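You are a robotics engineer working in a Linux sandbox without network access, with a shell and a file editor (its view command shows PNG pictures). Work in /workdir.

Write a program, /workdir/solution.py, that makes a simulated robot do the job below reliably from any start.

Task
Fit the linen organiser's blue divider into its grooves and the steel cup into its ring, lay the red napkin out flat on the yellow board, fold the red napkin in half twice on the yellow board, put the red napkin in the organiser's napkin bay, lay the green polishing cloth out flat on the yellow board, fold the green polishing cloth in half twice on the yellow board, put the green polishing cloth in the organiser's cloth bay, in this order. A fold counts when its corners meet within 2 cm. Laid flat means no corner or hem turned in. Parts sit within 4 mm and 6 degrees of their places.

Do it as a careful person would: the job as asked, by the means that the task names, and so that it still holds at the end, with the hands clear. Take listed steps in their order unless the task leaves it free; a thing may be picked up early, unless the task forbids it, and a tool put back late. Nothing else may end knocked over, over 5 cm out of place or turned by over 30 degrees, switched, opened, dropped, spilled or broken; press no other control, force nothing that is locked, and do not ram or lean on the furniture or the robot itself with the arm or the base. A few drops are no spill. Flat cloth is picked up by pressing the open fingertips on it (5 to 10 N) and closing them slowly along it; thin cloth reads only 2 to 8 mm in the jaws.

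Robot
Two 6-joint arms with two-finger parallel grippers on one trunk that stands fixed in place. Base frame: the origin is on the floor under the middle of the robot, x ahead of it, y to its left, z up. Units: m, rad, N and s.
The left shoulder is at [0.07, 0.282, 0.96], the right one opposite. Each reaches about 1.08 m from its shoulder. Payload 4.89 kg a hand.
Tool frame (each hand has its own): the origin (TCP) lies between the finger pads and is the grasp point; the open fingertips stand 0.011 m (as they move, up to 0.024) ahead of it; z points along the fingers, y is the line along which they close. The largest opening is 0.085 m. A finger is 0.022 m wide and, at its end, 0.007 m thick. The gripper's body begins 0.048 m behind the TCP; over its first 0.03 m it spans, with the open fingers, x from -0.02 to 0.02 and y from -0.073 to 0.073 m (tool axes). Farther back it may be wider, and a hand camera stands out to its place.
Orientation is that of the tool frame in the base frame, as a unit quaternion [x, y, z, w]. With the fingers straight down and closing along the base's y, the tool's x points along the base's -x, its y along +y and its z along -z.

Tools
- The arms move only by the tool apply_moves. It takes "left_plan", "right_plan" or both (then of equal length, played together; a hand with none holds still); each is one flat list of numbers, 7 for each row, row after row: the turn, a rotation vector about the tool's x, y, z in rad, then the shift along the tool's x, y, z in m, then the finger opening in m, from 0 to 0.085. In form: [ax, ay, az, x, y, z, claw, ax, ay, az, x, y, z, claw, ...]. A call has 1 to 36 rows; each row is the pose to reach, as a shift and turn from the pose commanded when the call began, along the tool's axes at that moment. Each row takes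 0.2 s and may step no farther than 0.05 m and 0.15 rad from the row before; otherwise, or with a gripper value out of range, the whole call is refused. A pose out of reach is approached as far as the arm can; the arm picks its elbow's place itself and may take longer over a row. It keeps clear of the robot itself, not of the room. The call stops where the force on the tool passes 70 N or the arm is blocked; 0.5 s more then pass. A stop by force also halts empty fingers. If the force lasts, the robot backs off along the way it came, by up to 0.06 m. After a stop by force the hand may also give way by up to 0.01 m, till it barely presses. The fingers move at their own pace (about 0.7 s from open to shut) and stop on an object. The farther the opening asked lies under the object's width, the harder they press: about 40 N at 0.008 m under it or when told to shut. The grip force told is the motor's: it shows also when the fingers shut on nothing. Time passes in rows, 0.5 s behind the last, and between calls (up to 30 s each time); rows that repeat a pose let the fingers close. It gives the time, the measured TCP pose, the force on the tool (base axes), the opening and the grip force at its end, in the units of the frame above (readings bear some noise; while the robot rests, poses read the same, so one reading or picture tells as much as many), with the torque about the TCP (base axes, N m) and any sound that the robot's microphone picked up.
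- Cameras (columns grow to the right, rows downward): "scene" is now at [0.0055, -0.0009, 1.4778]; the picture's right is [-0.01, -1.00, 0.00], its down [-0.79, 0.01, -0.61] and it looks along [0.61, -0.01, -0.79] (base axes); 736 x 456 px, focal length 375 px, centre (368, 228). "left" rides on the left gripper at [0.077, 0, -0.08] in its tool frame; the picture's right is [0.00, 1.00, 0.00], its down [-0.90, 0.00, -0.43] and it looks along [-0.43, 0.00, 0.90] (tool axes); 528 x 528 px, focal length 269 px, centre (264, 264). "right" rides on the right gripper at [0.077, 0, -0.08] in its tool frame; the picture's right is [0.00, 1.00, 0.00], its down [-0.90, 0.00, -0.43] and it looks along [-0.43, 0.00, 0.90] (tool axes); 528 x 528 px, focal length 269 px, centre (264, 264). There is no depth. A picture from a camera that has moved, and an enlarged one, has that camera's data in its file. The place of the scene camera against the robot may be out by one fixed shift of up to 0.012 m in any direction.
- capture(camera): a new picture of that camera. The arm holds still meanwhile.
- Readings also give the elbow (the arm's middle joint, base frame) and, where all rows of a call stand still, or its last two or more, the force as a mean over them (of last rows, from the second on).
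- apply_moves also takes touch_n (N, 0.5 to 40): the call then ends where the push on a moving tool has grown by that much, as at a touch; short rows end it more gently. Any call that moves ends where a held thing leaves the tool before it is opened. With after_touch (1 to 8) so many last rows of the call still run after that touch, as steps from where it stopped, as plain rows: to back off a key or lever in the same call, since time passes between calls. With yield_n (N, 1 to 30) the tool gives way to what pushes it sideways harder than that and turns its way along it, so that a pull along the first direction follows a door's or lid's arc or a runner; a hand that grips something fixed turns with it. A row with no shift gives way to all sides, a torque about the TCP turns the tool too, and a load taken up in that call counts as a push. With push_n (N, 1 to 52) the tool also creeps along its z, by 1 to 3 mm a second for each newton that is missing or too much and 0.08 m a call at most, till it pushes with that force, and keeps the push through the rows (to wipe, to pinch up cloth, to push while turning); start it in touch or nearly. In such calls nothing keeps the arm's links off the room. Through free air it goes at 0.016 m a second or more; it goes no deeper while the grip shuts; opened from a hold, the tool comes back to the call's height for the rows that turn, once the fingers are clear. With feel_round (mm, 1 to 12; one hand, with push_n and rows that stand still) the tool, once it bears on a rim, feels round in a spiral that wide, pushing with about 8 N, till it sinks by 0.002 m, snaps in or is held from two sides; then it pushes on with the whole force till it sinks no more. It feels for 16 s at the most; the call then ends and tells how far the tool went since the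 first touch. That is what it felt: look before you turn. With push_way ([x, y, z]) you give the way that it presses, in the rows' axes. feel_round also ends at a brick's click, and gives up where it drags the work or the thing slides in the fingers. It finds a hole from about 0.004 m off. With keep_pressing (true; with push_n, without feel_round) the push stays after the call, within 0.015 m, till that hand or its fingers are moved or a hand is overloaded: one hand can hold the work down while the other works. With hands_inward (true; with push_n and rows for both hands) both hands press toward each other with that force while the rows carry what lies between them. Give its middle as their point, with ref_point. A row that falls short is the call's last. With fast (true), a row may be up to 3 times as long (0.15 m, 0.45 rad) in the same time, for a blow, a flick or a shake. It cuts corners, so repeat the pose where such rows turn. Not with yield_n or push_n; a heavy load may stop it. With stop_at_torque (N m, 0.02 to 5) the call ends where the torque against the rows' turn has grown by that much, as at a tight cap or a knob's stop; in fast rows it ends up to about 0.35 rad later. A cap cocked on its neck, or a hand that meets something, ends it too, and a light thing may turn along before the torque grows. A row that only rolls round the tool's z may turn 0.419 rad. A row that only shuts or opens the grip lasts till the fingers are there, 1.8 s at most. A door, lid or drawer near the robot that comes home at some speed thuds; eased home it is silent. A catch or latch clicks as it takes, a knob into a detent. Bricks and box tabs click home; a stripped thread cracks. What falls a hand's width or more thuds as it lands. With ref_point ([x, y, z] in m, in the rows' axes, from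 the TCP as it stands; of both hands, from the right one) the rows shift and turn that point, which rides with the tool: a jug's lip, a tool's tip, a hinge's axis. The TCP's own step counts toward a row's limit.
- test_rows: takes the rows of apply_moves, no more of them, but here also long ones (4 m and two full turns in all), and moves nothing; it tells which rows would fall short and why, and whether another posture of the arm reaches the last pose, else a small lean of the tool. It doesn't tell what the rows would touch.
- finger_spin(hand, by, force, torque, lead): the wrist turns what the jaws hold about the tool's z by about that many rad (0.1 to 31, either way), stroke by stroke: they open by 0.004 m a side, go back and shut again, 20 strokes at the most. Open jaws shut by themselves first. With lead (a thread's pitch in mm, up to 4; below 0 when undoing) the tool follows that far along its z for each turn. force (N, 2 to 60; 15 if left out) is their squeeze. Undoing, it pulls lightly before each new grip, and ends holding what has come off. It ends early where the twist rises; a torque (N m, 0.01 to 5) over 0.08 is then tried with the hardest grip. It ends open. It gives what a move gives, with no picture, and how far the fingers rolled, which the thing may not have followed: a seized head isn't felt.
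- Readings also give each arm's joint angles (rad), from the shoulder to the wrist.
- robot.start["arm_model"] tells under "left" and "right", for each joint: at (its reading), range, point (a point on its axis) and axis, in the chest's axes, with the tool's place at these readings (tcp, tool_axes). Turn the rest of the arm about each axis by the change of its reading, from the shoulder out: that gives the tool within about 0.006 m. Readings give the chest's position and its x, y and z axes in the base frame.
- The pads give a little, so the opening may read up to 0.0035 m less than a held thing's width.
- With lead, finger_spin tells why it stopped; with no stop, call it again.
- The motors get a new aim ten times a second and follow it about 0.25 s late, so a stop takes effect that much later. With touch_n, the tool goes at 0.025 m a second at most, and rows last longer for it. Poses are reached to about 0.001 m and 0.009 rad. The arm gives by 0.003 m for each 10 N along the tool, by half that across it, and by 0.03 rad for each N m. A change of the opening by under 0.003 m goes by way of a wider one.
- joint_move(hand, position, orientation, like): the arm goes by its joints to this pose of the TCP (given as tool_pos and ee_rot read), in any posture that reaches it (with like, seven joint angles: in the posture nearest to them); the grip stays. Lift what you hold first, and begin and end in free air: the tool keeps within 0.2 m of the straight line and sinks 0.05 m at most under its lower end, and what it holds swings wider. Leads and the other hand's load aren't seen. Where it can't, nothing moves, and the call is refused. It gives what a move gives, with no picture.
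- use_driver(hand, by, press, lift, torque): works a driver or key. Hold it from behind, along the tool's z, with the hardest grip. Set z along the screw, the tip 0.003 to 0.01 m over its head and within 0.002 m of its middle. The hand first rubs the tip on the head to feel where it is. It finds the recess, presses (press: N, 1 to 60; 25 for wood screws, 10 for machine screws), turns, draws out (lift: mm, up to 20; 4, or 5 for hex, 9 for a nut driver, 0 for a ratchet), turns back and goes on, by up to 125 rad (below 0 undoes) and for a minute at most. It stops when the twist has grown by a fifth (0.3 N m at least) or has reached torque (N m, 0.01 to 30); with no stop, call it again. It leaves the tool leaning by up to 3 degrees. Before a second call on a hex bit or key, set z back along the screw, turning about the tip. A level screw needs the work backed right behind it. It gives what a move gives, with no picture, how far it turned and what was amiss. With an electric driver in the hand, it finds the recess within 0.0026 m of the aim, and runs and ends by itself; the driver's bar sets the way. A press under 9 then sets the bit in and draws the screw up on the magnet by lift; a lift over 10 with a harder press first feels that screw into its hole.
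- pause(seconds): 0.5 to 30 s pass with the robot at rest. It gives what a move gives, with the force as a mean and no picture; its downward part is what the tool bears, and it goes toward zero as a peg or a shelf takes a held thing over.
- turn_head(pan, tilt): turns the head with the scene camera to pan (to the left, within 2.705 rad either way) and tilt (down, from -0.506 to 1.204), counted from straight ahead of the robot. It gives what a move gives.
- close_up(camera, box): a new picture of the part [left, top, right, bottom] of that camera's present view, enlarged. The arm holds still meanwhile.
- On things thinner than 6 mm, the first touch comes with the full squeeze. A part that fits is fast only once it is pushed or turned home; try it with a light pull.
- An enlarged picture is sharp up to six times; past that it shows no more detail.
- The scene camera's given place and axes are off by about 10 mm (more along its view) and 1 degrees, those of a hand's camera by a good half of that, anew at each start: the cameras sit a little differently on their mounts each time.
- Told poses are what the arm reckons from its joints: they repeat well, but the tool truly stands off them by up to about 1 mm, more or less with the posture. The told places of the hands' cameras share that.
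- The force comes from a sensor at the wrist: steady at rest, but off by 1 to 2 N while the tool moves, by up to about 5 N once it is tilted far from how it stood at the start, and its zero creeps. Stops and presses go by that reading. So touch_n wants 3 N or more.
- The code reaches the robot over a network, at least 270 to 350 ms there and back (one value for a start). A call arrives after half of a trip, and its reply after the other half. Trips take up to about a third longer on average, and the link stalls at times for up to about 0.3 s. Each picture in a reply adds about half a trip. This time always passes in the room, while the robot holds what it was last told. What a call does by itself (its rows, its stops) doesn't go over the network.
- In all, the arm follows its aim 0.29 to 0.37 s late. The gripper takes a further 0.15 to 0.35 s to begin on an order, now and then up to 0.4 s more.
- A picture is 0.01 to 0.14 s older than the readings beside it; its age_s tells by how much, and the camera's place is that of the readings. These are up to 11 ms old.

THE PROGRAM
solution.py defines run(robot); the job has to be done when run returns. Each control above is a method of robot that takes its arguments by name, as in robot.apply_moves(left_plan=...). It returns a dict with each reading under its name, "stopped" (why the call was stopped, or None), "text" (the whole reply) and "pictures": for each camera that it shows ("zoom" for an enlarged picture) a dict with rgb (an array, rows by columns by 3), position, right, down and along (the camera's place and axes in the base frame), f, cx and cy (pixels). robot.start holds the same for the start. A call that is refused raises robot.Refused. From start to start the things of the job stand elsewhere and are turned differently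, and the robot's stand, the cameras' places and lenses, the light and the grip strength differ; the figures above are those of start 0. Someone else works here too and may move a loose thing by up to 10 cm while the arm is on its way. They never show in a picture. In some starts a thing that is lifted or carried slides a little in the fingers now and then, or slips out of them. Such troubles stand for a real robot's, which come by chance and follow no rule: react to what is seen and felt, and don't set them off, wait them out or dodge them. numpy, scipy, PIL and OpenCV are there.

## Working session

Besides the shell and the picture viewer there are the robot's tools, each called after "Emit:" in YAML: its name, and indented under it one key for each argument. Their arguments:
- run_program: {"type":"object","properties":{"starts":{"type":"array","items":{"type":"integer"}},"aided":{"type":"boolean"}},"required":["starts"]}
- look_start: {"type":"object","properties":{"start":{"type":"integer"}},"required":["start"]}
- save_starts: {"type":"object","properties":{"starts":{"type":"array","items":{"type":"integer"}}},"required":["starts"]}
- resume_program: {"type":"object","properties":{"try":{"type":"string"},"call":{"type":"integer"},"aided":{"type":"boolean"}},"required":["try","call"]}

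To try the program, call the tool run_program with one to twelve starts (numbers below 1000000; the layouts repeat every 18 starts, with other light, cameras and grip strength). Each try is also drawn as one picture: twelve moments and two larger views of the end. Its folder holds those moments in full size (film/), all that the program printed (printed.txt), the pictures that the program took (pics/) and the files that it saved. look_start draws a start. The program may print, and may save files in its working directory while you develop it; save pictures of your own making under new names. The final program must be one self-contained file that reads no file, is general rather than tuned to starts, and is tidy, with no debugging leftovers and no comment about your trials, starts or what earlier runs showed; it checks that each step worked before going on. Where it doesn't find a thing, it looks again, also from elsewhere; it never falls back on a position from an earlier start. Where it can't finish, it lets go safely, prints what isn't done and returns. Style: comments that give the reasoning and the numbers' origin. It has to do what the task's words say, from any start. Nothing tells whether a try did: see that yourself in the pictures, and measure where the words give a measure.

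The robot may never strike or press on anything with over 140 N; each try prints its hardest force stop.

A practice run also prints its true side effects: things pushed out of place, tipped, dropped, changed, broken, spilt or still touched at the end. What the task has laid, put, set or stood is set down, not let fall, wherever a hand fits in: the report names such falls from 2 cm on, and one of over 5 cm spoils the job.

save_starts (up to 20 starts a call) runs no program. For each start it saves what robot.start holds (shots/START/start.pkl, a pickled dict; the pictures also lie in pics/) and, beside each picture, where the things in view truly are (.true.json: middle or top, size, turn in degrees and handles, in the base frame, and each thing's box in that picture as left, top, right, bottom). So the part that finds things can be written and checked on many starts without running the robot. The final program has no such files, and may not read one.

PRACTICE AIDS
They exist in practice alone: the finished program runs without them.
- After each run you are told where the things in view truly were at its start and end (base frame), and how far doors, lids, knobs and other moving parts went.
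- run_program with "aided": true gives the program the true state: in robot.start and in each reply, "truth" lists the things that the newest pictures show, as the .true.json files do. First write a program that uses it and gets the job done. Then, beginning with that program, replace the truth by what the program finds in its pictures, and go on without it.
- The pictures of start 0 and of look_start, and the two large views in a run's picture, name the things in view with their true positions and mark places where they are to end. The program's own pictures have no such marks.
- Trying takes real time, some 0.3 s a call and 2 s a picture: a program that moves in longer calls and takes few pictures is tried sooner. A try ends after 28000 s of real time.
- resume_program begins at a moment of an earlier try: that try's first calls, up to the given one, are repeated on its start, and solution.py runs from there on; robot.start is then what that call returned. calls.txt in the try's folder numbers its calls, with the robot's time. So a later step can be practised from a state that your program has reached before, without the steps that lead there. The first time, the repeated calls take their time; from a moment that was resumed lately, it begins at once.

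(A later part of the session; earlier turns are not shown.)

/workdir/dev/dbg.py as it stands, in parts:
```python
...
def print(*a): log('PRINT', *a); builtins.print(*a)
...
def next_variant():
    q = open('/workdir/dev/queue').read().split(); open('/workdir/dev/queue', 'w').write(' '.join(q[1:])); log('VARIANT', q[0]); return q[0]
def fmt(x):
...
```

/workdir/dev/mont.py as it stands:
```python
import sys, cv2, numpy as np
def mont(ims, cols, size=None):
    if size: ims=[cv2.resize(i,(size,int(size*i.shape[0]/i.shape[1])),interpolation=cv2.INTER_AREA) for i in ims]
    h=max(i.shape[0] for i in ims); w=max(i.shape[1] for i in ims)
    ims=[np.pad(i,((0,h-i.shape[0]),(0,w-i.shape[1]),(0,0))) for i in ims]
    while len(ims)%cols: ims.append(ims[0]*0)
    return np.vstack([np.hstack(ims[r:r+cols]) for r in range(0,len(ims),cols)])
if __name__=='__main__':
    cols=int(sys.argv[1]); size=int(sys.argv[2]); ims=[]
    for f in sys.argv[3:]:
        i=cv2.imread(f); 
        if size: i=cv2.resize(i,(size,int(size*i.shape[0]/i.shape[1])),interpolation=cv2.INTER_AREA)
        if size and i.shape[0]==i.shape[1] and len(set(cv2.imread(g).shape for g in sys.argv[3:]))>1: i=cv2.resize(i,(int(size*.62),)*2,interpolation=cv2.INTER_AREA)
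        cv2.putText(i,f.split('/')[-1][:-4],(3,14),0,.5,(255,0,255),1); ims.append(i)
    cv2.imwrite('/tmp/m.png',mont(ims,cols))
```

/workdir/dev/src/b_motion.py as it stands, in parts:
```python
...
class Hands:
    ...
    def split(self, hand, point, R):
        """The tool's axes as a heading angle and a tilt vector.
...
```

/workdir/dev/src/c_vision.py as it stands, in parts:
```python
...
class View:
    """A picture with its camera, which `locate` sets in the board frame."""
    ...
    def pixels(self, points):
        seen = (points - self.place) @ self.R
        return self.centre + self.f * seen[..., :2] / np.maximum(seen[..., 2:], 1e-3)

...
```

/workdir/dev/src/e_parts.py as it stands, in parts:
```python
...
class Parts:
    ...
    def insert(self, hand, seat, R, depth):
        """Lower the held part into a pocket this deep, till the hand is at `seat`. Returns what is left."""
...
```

```bash
cd /workdir; for d in runs/022*; do echo == $d; cut -c1-190 $d/log.txt; done
```

```text
== runs/022_start100
   0 c1 sight_board -> True
     c5 TEXT stopped in row 3 (right hand): the force on the tool changed by as much as was asked; the commanded pose now lies on the row's line, as far along as the tool got
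     press [29.8,-40.1,16.3] [29.8,-40.1,16.3] {} [-0.4,-1.4,4.4]
  65 c30 calibrate .. -> True
     TRUE yellow board [-0.5,-0.5,-0.3] yaw -0.1 tilt None
[259.3,37.0,-1.1] {left:[-3.3,-0.4,-3.6,-2.0,10.9,-10.7] right:[-4.9,4.3,-5.2,10.4,3.1,6.0] scene:[0.0,0.0,0.0,0.0,0.0,0.0]}
     TRUE divider [11.1,203.1,28.7] yaw 9.9 tilt 0
  69 c32 upright_divider 0.002 -> [11.3,199.6,161.3]
  69 c32 divider_hold [11.3,199.6,161.3] -> (left -0.04 0.35)
  76 c34 upright_divider 0.002 -> [9.4,202.8,169.4]
  83 c37 take left [-30.1,196.0,33.0] 0.001 0.008 -> True
  88 c39 refind_organiser -> True
  88 c39 upright_divider 0.04026 -> [273.0,39.0,7.5]
     c42 TEXT stopped in row 4 (left hand): the force on the tool changed by as much as was asked; the commanded pose now lies on the row's line, as far along as the tool got
     c43 TEXT the left tool went since the first touch: [-0.0012, -0.0002, -0.0003]
     press [207.5,36.4,62.2] [206.8,35.4,61.9] {'feel_round': 4} [2.0,-0.3,8.2]
     c44 TEXT the left tool went since the first touch: [0.0004, 0.0004, -0.0004]
     press [206.8,35.4,61.9] [206.7,36.1,61.6] {'feel_round': 4} [0.4,-1.7,8.2]
     c45 TEXT the left tool went since the first touch: [-0.0011, -0.0002, -0.0002]
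     press [206.7,36.1,61.6] [206.6,35.3,61.4] {'feel_round': 4} [3.0,-0.9,8.5]
     press [206.6,35.3,61.4] [206.3,35.5,61.4] {} [2.6,-0.8,11.4]
 147 c46 insert left [207.1,36.4,32.0] 0.03 -> 0.02943
 152 c50 upright_divider 0.001 -> [252.3,35.3,4.3]
 152 c50 fit_divider -> (0.02943 [-12.5,-2.5,-5.9] [252.3,35.3,4.3])
     TRUE divider [250.6,35.2,43.7] yaw -0.1 tilt 11
     TRUE straw cup [-120.4,204.7,30.7] yaw -4.1 tilt 0
 162 c54 cup_rim (. .) 0.066 (-0.11 0.19) 0.14 -> ([-119.0,204.0,0.0] 0.7568)
 162 c54 cup_hold [-119.0,204.0,0.0] -> (left 0.3)
 165 c56 cup_rim (.) 0.066 [-119.0,204.0,0.0] 0.012 0.0004 -> ([-120.2,204.0,0.0] 0.7066)
 173 c59 take left [-120.2,204.0,42.0] 0.044 0.054 -> True
     c63 TEXT stopped in row 8 (left hand): the force on the tool changed by as much as was asked; the commanded pose now lies on the row's line, as far along as the tool got
     press [143.0,180.3,46.9] [143.3,180.3,46.8] {} [-0.7,-1.3,11.6]
 185 c64 insert left [143.2,180.3,47.0] 0.023 -> -0.0001903
 190 c68 cup_rim (.) 0.071 [143.2,180.3,47.0] 0.012 0.0004 -> ([144.4,179.9,0.0] 0.602)
 190 c68 fit_cup -> (-0.0001903 ([144.4,179.9,0.0] 0.602))
     TRUE straw cup [144.0,180.3,35.7] yaw -14.1 tilt 0
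== runs/022_start101
   0 c1 sight_board -> True
     c5 TEXT stopped in row 6 (right hand): the force on the tool changed by as much as was asked; the commanded pose now lies on the row's line, as far along as the tool got
     press [30.4,-40.5,2.2] [30.5,-40.5,2.2] {} [-0.4,-0.4,3.0]
  65 c30 calibrate .. -> True
     TRUE yellow board [-1.7,1.0,-0.2] yaw 0.0 tilt None
[260.0,36.9,-1.9] {left:[-4.5,2.0,-2.1,19.2,-3.9,-5.2] right:[0.2,-3.2,0.3,-6.2,-2.0,12.0] scene:[0.0,0.0,0.0,0.0,0.0,0.0]}
     TRUE divider [4.0,196.2,28.8] yaw 1.0 tilt 0
  70 c32 upright_divider 0.002 -> [6.4,194.5,21.2]
  70 c32 divider_hold [6.4,194.5,21.2] -> (right 0 0)
  77 c35 upright_divider 0.002 -> [4.4,195.4,21.8]
  84 c38 take right [4.4,195.4,33.0] 0.001 0.008 -> True
     c39 TEXT stopped in row 8 (right hand): the held thing left the tool; the commanded pose is now the measured one
  86 c40 refind_organiser -> False
  86 c40 upright_divider 0.0408 -> None
Traceback (most recent call last):
  File "solution.py", line 708, in run
    parts.fit_divider(); true('divider'); true('straw cup')
    ~~~~~~~~~~~~~~~~~^^
  File "solution.py", line 678, in w
    r = f(*a, **k); log('%4.0f c%d' % (D['hands'].last['clock'], D['n']), name, *[s for s in map(fmt, a) if s != '.'], '->', fmt(r)); return r
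  File "solution.py", line 604, in fit_divider
    miss = eyes.organiser - held
           ~~~~~~~~~~~~~~~^~~~~~
TypeError: unsupported operand type(s) for -: 'float' and 'NoneType'

== runs/022_start102
   0 c1 sight_board -> True
     c5 TEXT stopped in row 10 (right hand): the force on the tool changed by as much as was asked; the commanded pose now lies on the row's line, as far along as the tool got
     press [30.4,-39.7,-28.0] [30.5,-39.7,-28.1] {} [-0.4,-0.6,4.9]
  67 c30 calibrate .. -> True
     TRUE yellow board [-0.6,-0.7,0.1] yaw -0.1 tilt None
[259.9,36.7,-2.5] {left:[2.2,1.2,1.8,8.2,0.8,0.7] right:[-4.3,-5.1,1.2,3.4,-2.9,-2.3] scene:[0.0,0.0,0.0,0.0,0.0,0.0]}
     TRUE divider [1.8,200.8,29.1] yaw -0.1 tilt 0
  71 c32 upright_divider 0.002 -> [0.3,197.7,7.1]
  71 c32 divider_hold [0.3,197.7,7.1] -> (right -0.02 0.2)
  78 c35 upright_divider 0.002 -> [1.5,201.9,-3.1]
  85 c38 take right [-18.5,201.9,33.0] 0.001 0.008 -> True
  90 c40 refind_organiser -> True
  90 c40 upright_divider 0.04028 -> [284.0,37.2,-5.3]
     c43 TEXT stopped in row 3 (right hand): the force on the tool changed by as much as was asked; the commanded pose now lies on the row's line, as far along as the tool got
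     c44 TEXT the right tool went since the first touch: [-0.0008, -0.0007, -0.0002]
     press [214.0,36.5,62.1] [214.1,35.5,61.5] {'feel_round': 4} [1.1,-0.5,8.1]
     c45 TEXT the right tool went since the first touch: [-0.0005, 0.0007, -0.0004]
     press [214.1,35.5,61.5] [213.3,35.4,61.2] {'feel_round': 4} [-0.0,-2.5,7.5]
     c46 TEXT the right tool went since the first touch: [-0.0008, -0.0003, -0.0001]
     press [213.3,35.4,61.2] [213.0,34.8,61.0] {'feel_round': 4} [1.8,-0.0,7.2]
     press [213.0,34.8,61.0] [212.8,35.1,60.8] {} [0.4,-1.4,11.2]
 150 c47 insert right [214.6,36.3,32.0] 0.03 -> 0.02877
 155 c51 upright_divider 0.001 -> [236.4,34.7,-1.1]
 155 c51 fit_divider -> (0.02877 [-25.2,-0.9,5.0] [236.4,34.7,-1.1])
     TRUE divider [237.0,34.3,46.1] yaw -0.1 tilt 12
     TRUE straw cup [-102.1,254.0,31.1] yaw -58.1 tilt 0
 164 c56 cup_rim (. .) 0.066 (-0.11 0.19) 0.14 -> ([-102.0,255.0,0.0] 0.8357)
 164 c56 cup_hold [-102.0,255.0,0.0] -> (left 0.15)
 167 c58 cup_rim (.) 0.066 [-102.0,255.0,0.0] 0.012 0.0004 -> ([-102.4,254.6,0.0] 0.7322)
 174 c61 take left [-102.4,254.6,42.0] 0.044 0.054 -> True
     c65 TEXT stopped in row 8 (left hand): the force on the tool changed by as much as was asked; the commanded pose now lies on the row's line, as far along as the tool got
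     press [141.7,180.4,47.8] [142.0,180.7,47.6] {} [-2.5,-1.6,10.3]
 186 c66 insert left [141.7,180.3,47.0] 0.023 -> 0.0005769
 192 c70 cup_rim (.) 0.071 [141.7,180.3,47.0] 0.012 0.0004 -> ([140.9,181.5,0.0] 0.7345)
 192 c70 fit_cup -> (0.0005769 ([140.9,181.5,0.0] 0.7345))
     TRUE straw cup [141.8,180.8,36.1] yaw -70.1 tilt 0
== runs/022_start103
   0 c1 sight_board -> True
     c6 TEXT stopped in row 4 (right hand): the force on the tool changed by as much as was asked; the commanded pose now lies on the row's line, as far along as the tool got
     press [29.3,-41.0,-37.7] [29.2,-41.0,-37.8] {} [-1.4,-1.5,4.6]
  69 c31 calibrate .. -> True
     TRUE yellow board [-1.2,-0.7,-0.2] yaw -0.0 tilt None
[259.9,37.0,-1.1] {left:[-1.5,3.6,3.4,-13.5,5.6,-2.0] right:[3.9,-1.1,-1.7,12.5,0.2,-1.1] scene:[0.0,0.0,0.0,0.0,0.0,0.0]}
     TRUE divider [-4.0,200.1,28.8] yaw 6.0 tilt 0
  73 c33 upright_divider 0.002 -> [-3.6,198.9,94.5]
  73 c33 divider_hold [-3.6,198.9,94.5] -> (left -0.04 0.35)
  80 c35 upright_divider 0.002 -> [-7.6,201.3,110.9]
  87 c38 take left [-47.4,196.9,33.0] 0.001 0.008 -> True
  92 c40 refind_organiser -> True
  92 c40 upright_divider 0.03854 -> [264.7,38.8,2.5]
     c43 TEXT stopped in row 3 (left hand): the force on the tool changed by as much as was asked; the commanded pose now lies on the row's line, as far along as the tool got
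     c44 TEXT the left tool went since the first touch: [-0.003, -0.0031, -0.0081]
     press [211.5,38.4,62.3] [212.2,34.6,54.1] {'feel_round': 4} [4.2,1.2,8.6]
     c45 TEXT the left tool went since the first touch: [0.0006, 0.0001, -0.001]
     press [212.2,34.6,54.1] [212.4,35.1,53.1] {'feel_round': 4} [1.5,1.8,7.1]
     c46 TEXT the left tool went since the first touch: [0.0031, 0.0026, -0.0244]
     c46 TEXT stopped in row 6 (left hand): it sank and bears again, or is held from two sides; the commanded pose is now the measured one
     press [212.4,35.1,53.1] [214.9,39.3,30.0] {'feel_round': 4} [0.7,0.6,2.2]
     press [214.9,39.3,30.0] [215.0,39.4,29.8] {} [-1.1,0.4,12.1]
 149 c47 insert left [211.4,38.5,32.0] 0.03 -> -0.002154
 154 c51 upright_divider 0.001 -> [253.1,44.0,112.3]
 154 c51 fit_divider -> (-0.002154 [-8.7,-0.3,-0.8] [253.1,44.0,112.3])
     TRUE divider [256.2,43.1,27.8] yaw 6.0 tilt 0
     TRUE straw cup [-129.9,193.0,30.8] yaw 2.0 tilt 0
 164 c55 cup_rim (. .) 0.066 (-0.11 0.19) 0.14 -> ([-130.0,193.0,0.0] 0.7817)
 164 c55 cup_hold [-130.0,193.0,0.0] -> (left 0.15)
 167 c57 cup_rim (.) 0.066 [-130.0,193.0,0.0] 0.012 0.0004 -> ([-131.2,193.8,0.0] 0.7232)
 174 c60 take left [-131.2,193.8,42.0] 0.044 0.054 -> True
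     c64 TEXT stopped in row 5 (left hand): the force on the tool changed by as much as was asked; the commanded pose now lies on the row's line, as far along as the tool got
     c65 TEXT the left tool went since the first touch: [0.0002, -0.0001, -0.0017]
     press [139.3,182.4,66.8] [139.5,182.9,45.0] {'feel_round': 4} [-1.5,-2.2,8.6]
     press [139.5,182.9,45.0] [139.5,183.1,44.9] {} [-0.7,-0.8,11.5]
 205 c66 insert left [138.7,182.4,47.0] 0.023 -> -0.002115
 210 c70 cup_rim (.) 0.071 [138.7,182.4,47.0] 0.012 0.0004 -> ([139.1,183.6,0.0] 0.7756)
 210 c70 fit_cup -> (-0.002115 ([139.1,183.6,0.0] 0.7756))
     TRUE straw cup [140.3,183.1,35.8] yaw -11.0 tilt 0
== runs/022_start104
   0 c1 sight_board -> True
     c4 TEXT stopped in row 10 (right hand): the force on the tool changed by as much as was asked; the commanded pose now lies on the row's line, as far along as the tool got
     press [29.4,-39.6,25.7] [29.4,-39.5,25.7] {} [-0.2,-0.2,3.7]
  64 c29 calibrate .. -> True
     TRUE yellow board [-0.8,-0.0,0.3] yaw 0.0 tilt None
[259.6,36.9,-1.2] {left:[-5.0,5.9,7.6,1.2,0.6,3.6] right:[-0.2,0.2,-5.1,2.0,-1.9,0.6] scene:[0.0,0.0,0.0,0.0,0.0,0.0]}
     TRUE divider [7.7,196.6,29.3] yaw -2.0 tilt 0
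  70 c32 upright_divider 0.002 -> [10.3,194.2,-46.7]
  70 c32 divider_hold [10.3,194.2,-46.7] -> (right -0.045 0.5)
     c34 TEXT right hand out of reach, approached as far as the arm can: row 14 (row 14: the arm would meet the other arm; short by 0.006 m and 0.017 rad)
  78 c35 upright_divider 0.002 -> [8.8,195.1,-41.3]
     c36 TEXT right hand out of reach, approached as far as the arm can: row 1 (row 1: the arm would meet the other arm; short by 0.029 m and 0.017 rad)
     c37 TEXT right hand out of reach, approached as far as the arm can: row 1 (row 1: the arm would meet the other arm; short by 0.004 m and 0.0 rad)
     c40 TEXT right hand out of reach, approached as far as the arm can: row 1 (row 1: the arm would meet the other arm; short by 0.011 m and 0.017 rad)
  86 c40 take right [-36.2,197.0,33.0] 0.001 0.008 -> False
  86 c40 divider_hold [8.8,195.1,-41.3] -> (right -0.045 0.5)
     c41 TEXT right hand out of reach, approached as far as the arm can: row 2 (row 2: the arm would meet the other arm; short by 0.007 m and 0.017 rad)
  88 c42 upright_divider 0.002 -> [8.6,195.2,-40.3]
     c43 TEXT right hand out of reach, approached as far as the arm can: row 1 (row 1: the arm would meet the other arm; short by 0.031 m and 0.017 rad)
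     c44 TEXT right hand out of reach, approached as far as the arm can: row 1 (row 1: the arm would meet the other arm; short by 0.005 m and 0.0 rad)
     c47 TEXT right hand out of reach, approached as far as the arm can: row 1 (row 1: the arm would meet the other arm; short by 0.013 m and 0.017 rad)
  96 c47 take right [-36.3,197.0,33.0] 0.001 0.008 -> False
  96 c47 divider_hold [8.6,195.2,-40.3] -> (right -0.045 0.5)
     c48 TEXT right hand out of reach, approached as far as the arm can: row 2 (row 2: the arm would meet the other arm; short by 0.007 m and 0.017 rad)
  98 c49 upright_divider 0.002 -> [9.3,194.9,-40.5]
     c50 TEXT right hand out of reach, approached as far as the arm can: row 1 (row 1: the arm would meet the other arm; short by 0.032 m and 0.017 rad)
     c51 TEXT right hand out of reach, approached as far as the arm can: row 1 (row 1: the arm would meet the other arm; short by 0.004 m and 0.0 rad)
     c54 TEXT right hand out of reach, approached as far as the arm can: row 1 (row 1: the arm would meet the other arm; short by 0.013 m and 0.017 rad)
 106 c54 take right [-35.6,196.7,33.0] 0.001 0.008 -> False
 106 c54 divider_hold [9.3,194.9,-40.5] -> (right -0.045 0.5)
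     c55 TEXT right hand out of reach, approached as far as the arm can: row 2 (row 2: the arm would meet the other arm; short by 0.006 m and 0.017 rad)
 108 c56 upright_divider 0.002 -> [9.6,194.8,-42.0]
     c57 TEXT right hand out of reach, approached as far as the arm can: row 1 (row 1: the arm would meet the other arm; short by 0.032 m and 0.017 rad)
     c58 TEXT right hand out of reach, approached as far as the arm can: row 1 (row 1: the arm would meet the other arm; short by 0.005 m and 0.0 rad)
     c61 TEXT right hand out of reach, approached as far as the arm can: row 1 (row 1: the arm would meet the other arm; short by 0.014 m and 0.017 rad)
 116 c61 take right [-35.3,196.7,33.0] 0.001 0.008 -> False
 116 c61 divider_hold [9.6,194.8,-42.0] -> (right -0.045 0.5)
     c62 TEXT right hand out of reach, approached as far as the arm can: row 2 (row 2: the arm would meet the other arm; short by 0.006 m and 0.017 rad)
 118 c63 upright_divider 0.002 -> [9.5,194.9,-40.4]
     c64 TEXT right hand out of reach, approached as far as the arm can: row 1 (row 1: the arm would meet the other arm; short by 0.032 m and 0.017 rad)
     c65 TEXT right hand out of reach, approached as far as the arm can: row 1 (row 1: the arm would meet the other arm; short by 0.005 m and 0.0 rad)
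     c68 TEXT right hand out of reach, approached as far as the arm can: row 1 (row 1: the arm would meet the other arm; short by 0.014 m and 0.017 rad)
 126 c68 take right [-35.5,196.7,33.0] 0.001 0.008 -> False
 126 c68 divider_hold [9.5,194.9,-40.4] -> (right -0.045 0.5)
     c69 TEXT right hand out of reach, approached as far as the arm can: row 2 (row 2: the arm would meet the other arm; short by 0.006 m and 0.017 rad)
 128 c70 upright_divider 0.002 -> [8.2,194.8,-41.6]
     c71 TEXT right hand out of reach, approached as far as the arm can: row 1 (row 1: the arm would meet the other arm; short by 0.032 m and 0.017 rad)
     c72 TEXT right hand out of reach, approached as far as the arm can: row 1 (row 1: the arm would meet the other arm; short by 0.005 m and 0.0 rad)
     c75 TEXT right hand out of reach, approached as far as the arm can: row 1 (row 1: the arm would meet the other arm; short by 0.014 m and 0.017 rad)
 136 c75 take right [-36.8,196.7,33.0] 0.001 0.008 -> False
 136 c75 divider_hold [8.2,194.8,-41.6] -> (right -0.045 0.5)
     c76 TEXT right hand out of reach, approached as far as the arm can: row 2 (row 2: the arm would meet the other arm; short by 0.007 m and 0.017 rad)
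 138 c77 upright_divider 0.002 -> [8.3,194.9,-40.6]
     c78 TEXT right hand out of reach, approached as far as the arm can: row 1 (row 1: the arm would meet the other arm; short by 0.032 m and 0.017 rad)
     c79 TEXT right hand out of reach, approached as far as the arm can: row 1 (row 1: the arm would meet the other arm; short by 0.005 m and 0.0 rad)
     c82 TEXT right hand out of reach, approached as far as the arm can: row 1 (row 1: the arm would meet the other arm; short by 0.014 m and 0.017 rad)
 146 c82 take right [-36.6,196.7,33.0] 0.001 0.008 -> False
 146 c82 divider_hold [8.3,194.9,-40.6] -> (right -0.045 0.5)
     c83 TEXT right hand out of reach, approached as far as the arm can: row 2 (row 2: the arm would meet the other arm; short by 0.007 m and 0.017 rad)
 148 c84 upright_divider 0.002 -> [8.1,194.9,-38.9]
     c85 TEXT right hand out of reach, approached as far as the arm can: row 1 (row 1: the arm would meet the other arm; short by 0.032 m and 0.017 rad)
     c86 TEXT right hand out of reach, approached as far as the arm can: row 1 (row 1: the arm would meet the other arm; short by 0.005 m and 0.0 rad)
     c89 TEXT right hand out of reach, approached as far as the arm can: row 1 (row 1: the arm would meet the other arm; short by 0.014 m and 0.017 rad)
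 156 c89 take right [-36.9,196.7,33.0] 0.001 0.008 -> False
 156 c89 fit_divider -> None
     TRUE divider [7.7,196.6,29.3] yaw -2.0 tilt 0
     TRUE straw cup [-162.0,255.9,31.3] yaw 28.0 tilt 0
 166 c94 cup_rim (. .) 0.066 (-0.11 0.19) 0.14 -> ([-161.0,256.0,0.0] 0.7222)
 166 c94 cup_hold [-161.0,256.0,0.0] -> (right 0.3)
 173 c97 cup_rim (.) 0.066 [-161.0,256.0,0.0] 0.012 0.0004 -> ([-162.2,254.8,0.0] 0.6173)
     c98 TEXT right hand out of reach, approached as far as the arm can: row 1 (row 1: the arm would meet the other arm; short by 0.019 m and 0.0 rad)
     c99 TEXT right hand out of reach, approached as far as the arm can: row 1 (row 1: the arm would meet the other arm; short by 0.005 m and 0.0 rad)
 181 c102 take right [-162.2,254.8,42.0] 0.044 0.054 -> False
 181 c102 cup_hold [-162.2,254.8,0.0] -> (right 0.3)
     c103 TEXT right hand out of reach, approached as far as the arm can: row 3 (row 3: the arm would meet the other arm; short by 0.004 m and 0.0 rad)
 183 c104 cup_rim (.) 0.066 [-162.2,254.8,0.0] 0.012 0.0004 -> ([-162.2,254.8,0.0] 0.616)
     c105 TEXT right hand out of reach, approached as far as the arm can: row 1 (row 1: the arm would meet the other arm; short by 0.022 m and 0.0 rad)
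     c106 TEXT right hand out of reach, approached as far as the arm can: row 1 (row 1: the arm would meet the other arm; short by 0.003 m and 0.0 rad)
 192 c109 take right [-162.2,254.8,42.0] 0.044 0.054 -> False
 192 c109 cup_hold [-162.2,254.8,0.0] -> (right 0.3)
     c110 TEXT right hand out of reach, approached as far as the arm can: row 3 (row 3: the arm would meet the other arm; short by 0.004 m and 0.0 rad)
 193 c111 cup_rim (.) 0.066 [-162.2,254.8,0.0] 0.012 0.0004 -> ([-162.2,254.4,0.0] 0.6028)
     c112 TEXT right hand out of reach, approached as far as the arm can: row 1 (row 1: the arm would meet the other arm; short by 0.021 m and 0.0 rad)
     c113 TEXT right hand out of reach, approached as far as the arm can: row 1 (row 1: the arm would meet the other arm; short by 0.004 m and 0.0 rad)
     c116 TEXT right hand out of reach, approached as far as the arm can: row 1 (row 1: the arm would meet the other arm; short by 0.003 m and 0.0 rad)
 201 c116 take right [-162.2,254.4,42.0] 0.044 0.054 -> False
 201 c116 cup_hold [-162.2,254.4,0.0] -> (right 0.3)
     c117 TEXT right hand out of reach, approached as far as the arm can: row 3 (row 3: the arm would meet the other arm; short by 0.004 m and 0.0 rad)
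 204 c118 cup_rim (.) 0.066 [-162.2,254.4,0.0] 0.012 0.0004 -> ([-161.8,254.4,0.0] 0.607)
     c119 TEXT right hand out of reach, approached as far as the arm can: row 1 (row 1: the arm would meet the other arm; short by 0.023 m and 0.0 rad)
     c120 TEXT right hand out of reach, approached as far as the arm can: row 1 (row 1: the arm would meet the other arm; short by 0.003 m and 0.0 rad)
 212 c123 take right [-161.8,254.4,42.0] 0.044 0.054 -> False
 212 c123 cup_hold [-161.8,254.4,0.0] -> (right 0.3)
     c124 TEXT right hand out of reach, approached as far as the arm can: row 3 (row 3: the arm would meet the other arm; short by 0.004 m and 0.0 rad)
 213 c125 cup_rim (.) 0.066 [-161.8,254.4,0.0] 0.012 0.0004 -> ([-161.8,254.4,0.0] 0.6165)
     c126 TEXT right hand out of reach, approached as far as the arm can: row 1 (row 1: the arm would meet the other arm; short by 0.022 m and 0.0 rad)
     c127 TEXT right hand out of reach, approached as far as the arm can: row 1 (row 1: the arm would meet the other arm; short by 0.004 m and 0.0 rad)
     c130 TEXT right hand out of reach, approached as far as the arm can: row 1 (row 1: the arm would meet the other arm; short by 0.003 m and 0.0 rad)
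 222 c130 take right [-161.8,254.4,42.0] 0.044 0.054 -> False
 222 c130 cup_hold [-161.8,254.4,0.0] -> (right 0.3)
     c131 TEXT right hand out of reach, approached as far as the arm can: row 3 (row 3: the arm would meet the other arm; short by 0.004 m and 0.0 rad)
 224 c132 cup_rim (.) 0.066 [-161.8,254.4,0.0] 0.012 0.0004 -> ([-162.2,254.8,0.0] 0.6158)
     c133 TEXT right hand out of reach, approached as far as the arm can: row 1 (row 1: the arm would meet the other arm; short by 0.021 m and 0.0 rad)
     c134 TEXT right hand out of reach, approached as far as the arm can: row 1 (row 1: the arm would meet the other arm; short by 0.004 m and 0.0 rad)
     c137 TEXT right hand out of reach, approached as far as the arm can: row 1 (row 1: the arm would meet the other arm; short by 0.003 m and 0.0 rad)
 232 c137 take right [-162.2,254.8,42.0] 0.044 0.054 -> False
 232 c137 cup_hold [-162.2,254.8,0.0] -> (right 0.3)
     c138 TEXT right hand out of reach, approached as far as the arm can: row 3 (row 3: the arm would meet the other arm; short by 0.004 m and 0.0 rad)
 234 c139 cup_rim (.) 0.066 [-162.2,254.8,0.0] 0.012 0.0004 -> ([-162.2,254.8,0.0] 0.6138)
     c140 TEXT right hand out of reach, approached as far as the arm can: row 1 (row 1: the arm would meet the other arm; short by 0.021 m and 0.0 rad)
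     c141 TEXT right hand out of reach, approached as far as the arm can: row 1 (row 1: the arm would meet the other arm; short by 0.004 m and 0.0 rad)
     c144 TEXT right hand out of reach, approached as far as the arm can: row 1 (row 1: the arm would meet the other arm; short by 0.003 m and 0.0 rad)
 243 c144 take right [-162.2,254.8,42.0] 0.044 0.054 -> False
 243 c144 cup_hold [-162.2,254.8,0.0] -> (right 0.3)
     c145 TEXT right hand out of reach, approached as far as the arm can: row 3 (row 3: the arm would meet the other arm; short by 0.004 m and 0.0 rad)
 245 c146 cup_rim (.) 0.066 [-162.2,254.8,0.0] 0.012 0.0004 -> ([-162.2,254.8,0.0] 0.613)
     c147 TEXT right hand out of reach, approached as far as the arm can: row 1 (row 1: the arm would meet the other arm; short by 0.021 m and 0.0 rad)
     c148 TEXT right hand out of reach, approached as far as the arm can: row 1 (row 1: the arm would meet the other arm; short by 0.004 m and 0.0 rad)
     c151 TEXT right hand out of reach, approached as far as the arm can: row 1 (row 1: the arm would meet the other arm; short by 0.003 m and 0.0 rad)
 253 c151 take right [-162.2,254.8,42.0] 0.044 0.054 -> False
 253 c151 fit_cup -> None
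     TRUE straw cup [-162.0,255.9,31.3] yaw 28.0 tilt 0
== runs/022_start116
   0 c1 sight_board -> False
   5 c4 sight_board -> False
   7 c6 sight_board -> False
   9 c8 sight_board -> False
  12 c10 sight_board -> True
     c14 TEXT stopped in row 5 (right hand): the force on the tool changed by as much as was asked; the commanded pose now lies on the row's line, as far along as the tool got
     press [30.8,-40.3,7.9] [30.8,-40.4,7.9] {} [-0.6,-0.8,4.3]
     c18 TEXT right hand out of reach, approached as far as the arm can: row 4 (row 4: joint 3 at its end (1 is at the shoulder); short by 0.034 m and 0.0 rad)
  78 c39 calibrate .. -> True
     TRUE yellow board [-0.7,0.9,0.1] yaw -0.2 tilt None
[259.5,36.9,-0.9] {left:[-2.7,-6.3,5.7,-2.2,5.5,3.0] right:[-1.0,2.9,3.4,7.6,2.8,-3.5] scene:[0.0,0.0,0.0,0.0,0.0,0.0]}
     TRUE divider [11.9,206.7,29.1] yaw -6.2 tilt 0
  83 c42 upright_divider 0.002 -> [15.6,204.1,-113.2]
  83 c42 divider_hold [15.6,204.1,-113.2] -> (left -0.05 0.65)
  90 c44 upright_divider 0.002 -> [13.6,205.8,-107.2]
  97 c47 take left [-36.1,211.2,33.0] 0.001 0.008 -> True
 101 c49 refind_organiser -> True
 101 c49 upright_divider 0.03978 -> [260.1,36.6,-0.6]
     c52 TEXT stopped in row 10 (left hand): the force on the tool changed by as much as was asked; the commanded pose now lies on the row's line, as far along as the tool got
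     press [209.9,36.3,31.2] [210.0,36.4,31.1] {} [0.7,-0.3,10.9]
 111 c53 insert left [210.3,36.1,32.0] 0.03 -> -0.0008728
 116 c57 upright_divider 0.001 -> [260.0,36.2,8.4]
 116 c57 fit_divider -> (-0.0008728 [-0.2,-0.4,1.3] [260.0,36.2,8.4])
     TRUE divider [258.9,36.3,28.1] yaw -0.2 tilt 0
     TRUE straw cup [-143.7,188.7,31.1] yaw 0.8 tilt 0
 125 c61 cup_rim (. .) 0.066 (-0.11 0.19) 0.14 -> ([-142.0,188.0,0.0] 0.7475)
 125 c61 cup_hold [-142.0,188.0,0.0] -> (right 0.45)
 133 c64 cup_rim (.) 0.066 [-142.0,188.0,0.0] 0.012 0.0004 -> ([-144.0,188.8,0.0] 0.6616)
 140 c67 take right [-144.0,188.8,42.0] 0.044 0.054 -> True
     c71 TEXT stopped in row 8 (right hand): the force on the tool changed by as much as was asked; the commanded pose now lies on the row's line, as far along as the tool got
     press [142.9,180.2,46.9] [142.9,180.6,46.9] {} [0.4,-2.8,11.0]
 152 c72 insert right [142.7,180.0,47.0] 0.023 -> -0.0001134
 158 c76 cup_rim (.) 0.071 [142.7,180.0,47.0] 0.012 0.0004 -> ([142.7,180.4,0.0] 0.555)
 158 c76 fit_cup -> (-0.0001134 ([142.7,180.4,0.0] 0.555))
     TRUE straw cup [143.3,180.9,36.1] yaw -15.2 tilt 0
```

```bash
cd /workdir; cat > dev/pv.py <<'E'
# usage: pv.py cols size run:call ...   (views saved by dbg)
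import sys,pickle,glob,cv2,numpy as np
sys.path.insert(0,'/workdir/dev')
from mont import mont
exec(''.join(open(f).read() for f in sorted(glob.glob('/workdir/dev/src/[a-x]_*.py'))))
np.set_printoptions(precision=1,suppress=True,linewidth=200)
def load(spec):
    r,s,c=spec.split(':'); d,T,o,Q=pickle.load(open(f'/workdir/runs/{int(r):03d}_start{s}/v{int(c):03d}.pkl','rb')); v=View.__new__(View); v.__dict__.update(d); v.T=T; v.loc=lambda p:(np.array(p)-o)@Q; v.spec=spec; v.Q=Q; return v
def show(ims,names,cols,size):
    out=[]
    for i,n in zip(ims,names):
        i=cv2.resize(np.ascontiguousarray(i[...,::-1]),(size,size*i.shape[0]//i.shape[1]),interpolation=cv2.INTER_AREA); cv2.putText(i,n,(3,14),0,.5,(255,0,255),1); out.append(i)
    cv2.imwrite('/tmp/m.png',mont(out,cols))
if __name__=='__main__':
    show([load(s).rgb for s in sys.argv[3:]],sys.argv[3:],int(sys.argv[1]),int(sys.argv[2]))
E
python3 dev/pv.py 4 400 22:100:34 22:100:39 22:102:35 22:102:40 22:103:40 22:116:49 22:101:40 22:116:44 22:116:1 22:116:4 22:116:6 22:116:42
```

```text
(no output)
```

View /tmp/m.png

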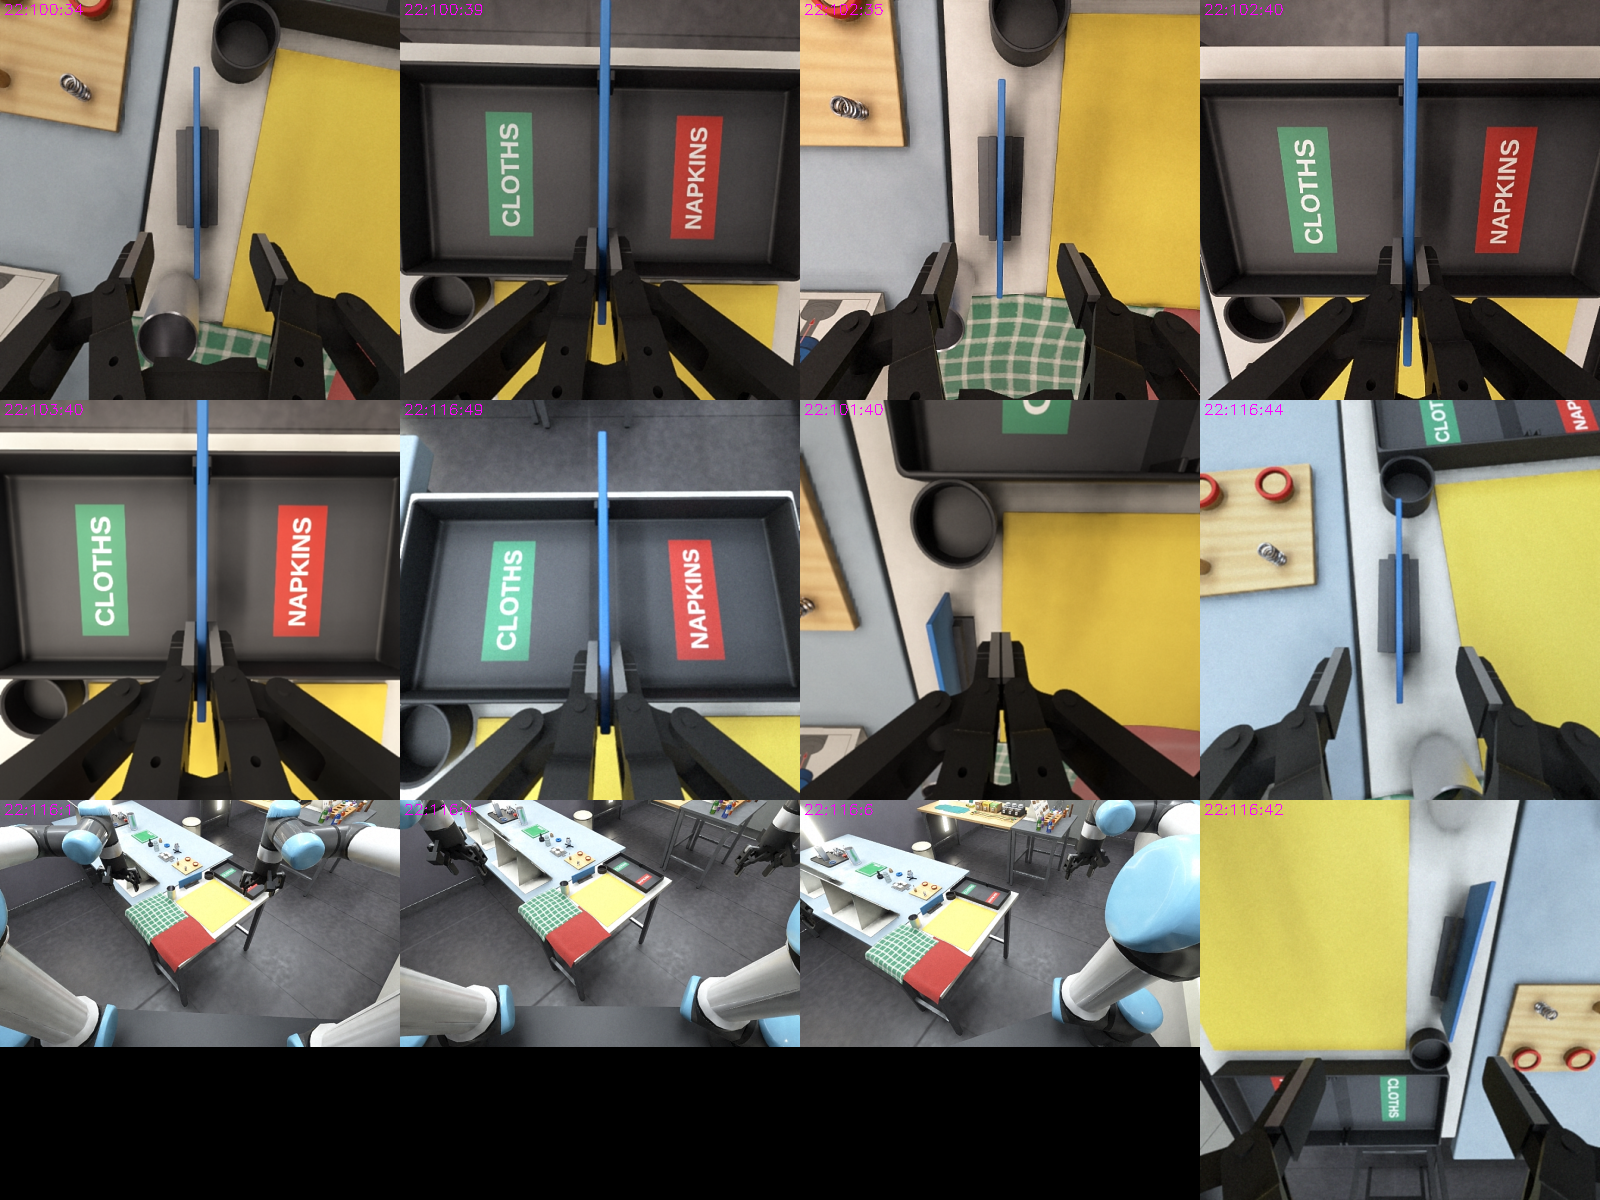

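View /workdir/runs/022_start116/film.png

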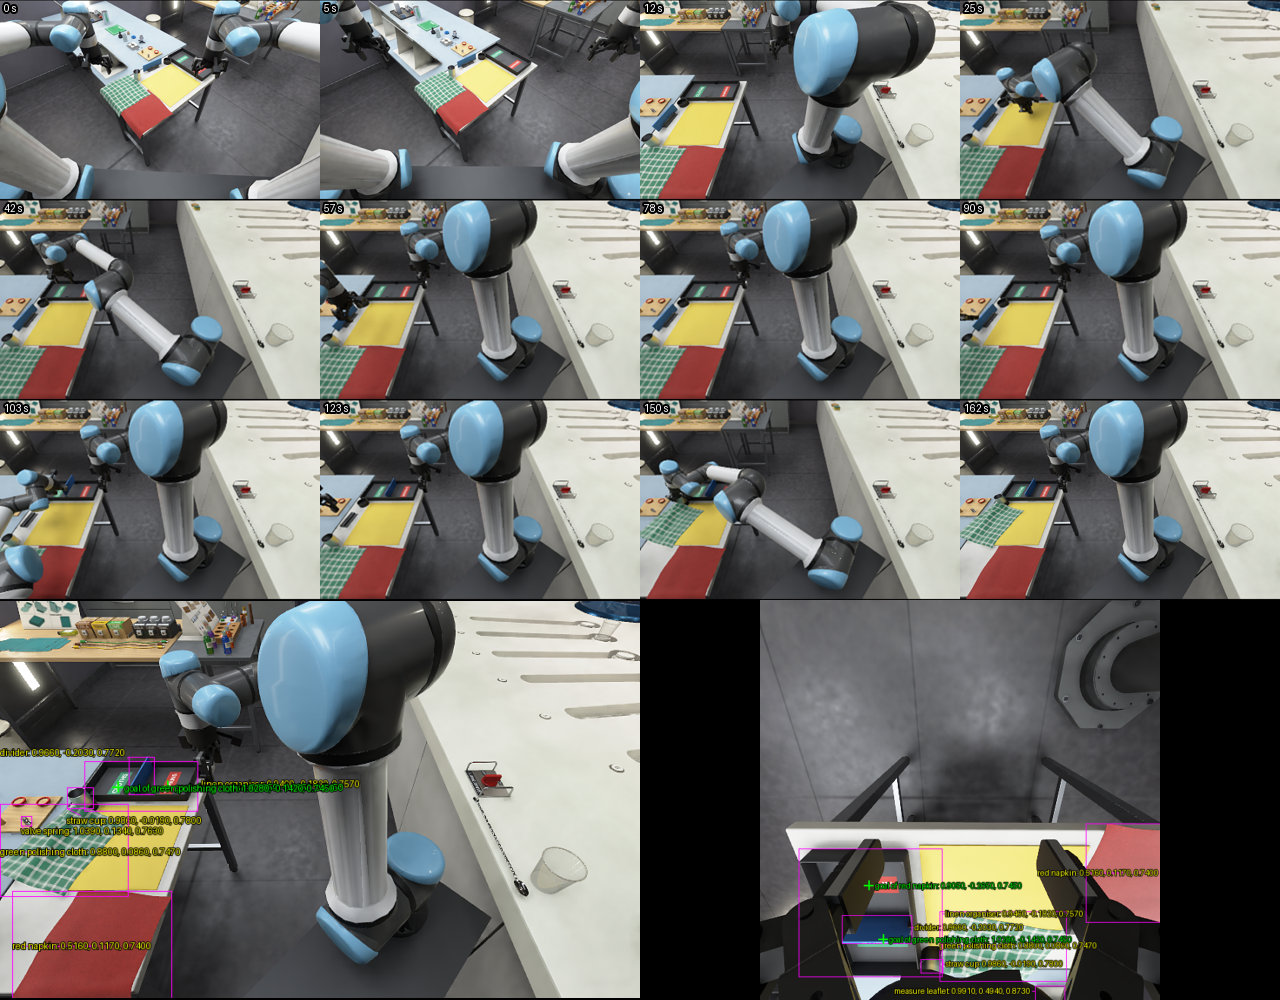

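```bash
cd /workdir; python3 - <<'E'
import sys; sys.path.insert(0,'dev')
from pv import *
ims=[];names=[]
for s,P in [('22:116:25',(-.15,.19,0)),('22:116:34',(-.15,.19,0)),('22:116:36',(-.15,.19,0)),('22:116:38',(-.15,.19,0)),('22:116:44',(-.15,.19,0)),('22:116:59',(-.15,.19,0)),('22:116:64',(-.15,.19,.02)),('22:116:76',(.12,.18,0))]:
    try: v=load(s)
    except FileNotFoundError: continue
    c=np.clip(v.pixels(np.array(P)),90,438).astype(int); ims.append(cv2.resize(v.rgb[c[1]-90:c[1]+90,c[0]-90:c[0]+90],(400,400),interpolation=cv2.INTER_CUBIC)); names.append(s)
show(ims,names,4,400)
v=load('22:116:4'); hsv=cv2.cvtColor(np.float32(v.rgb)/255,cv2.COLOR_RGB2HSV); print(v.rgb[195,400],hsv[195,400]*[1,100,100],v.rgb[180,420])
E
ls runs/022_start116/v*
```

```text
[255 255 162] [ 60.   36.5 100. ] [254 253 162]
runs/022_start116/v001.pkl
runs/022_start116/v004.pkl
runs/022_start116/v006.pkl
runs/022_start116/v008.pkl
runs/022_start116/v010.pkl
runs/022_start116/v017.pkl
runs/022_start116/v019.pkl
runs/022_start116/v021.pkl
runs/022_start116/v023.pkl
runs/022_start116/v025.pkl
runs/022_start116/v027.pkl
runs/022_start116/v030.pkl
runs/022_start116/v032.pkl
runs/022_start116/v034.pkl
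runs/022_start116/v036.pkl
runs/022_start116/v038.pkl
runs/022_start116/v042.pkl
runs/022_start116/v044.pkl
runs/022_start116/v049.pkl
runs/022_start116/v057.pkl
runs/022_start116/v059.pkl
runs/022_start116/v061.pkl
runs/022_start116/v064.pkl
runs/022_start116/v076.pkl
```

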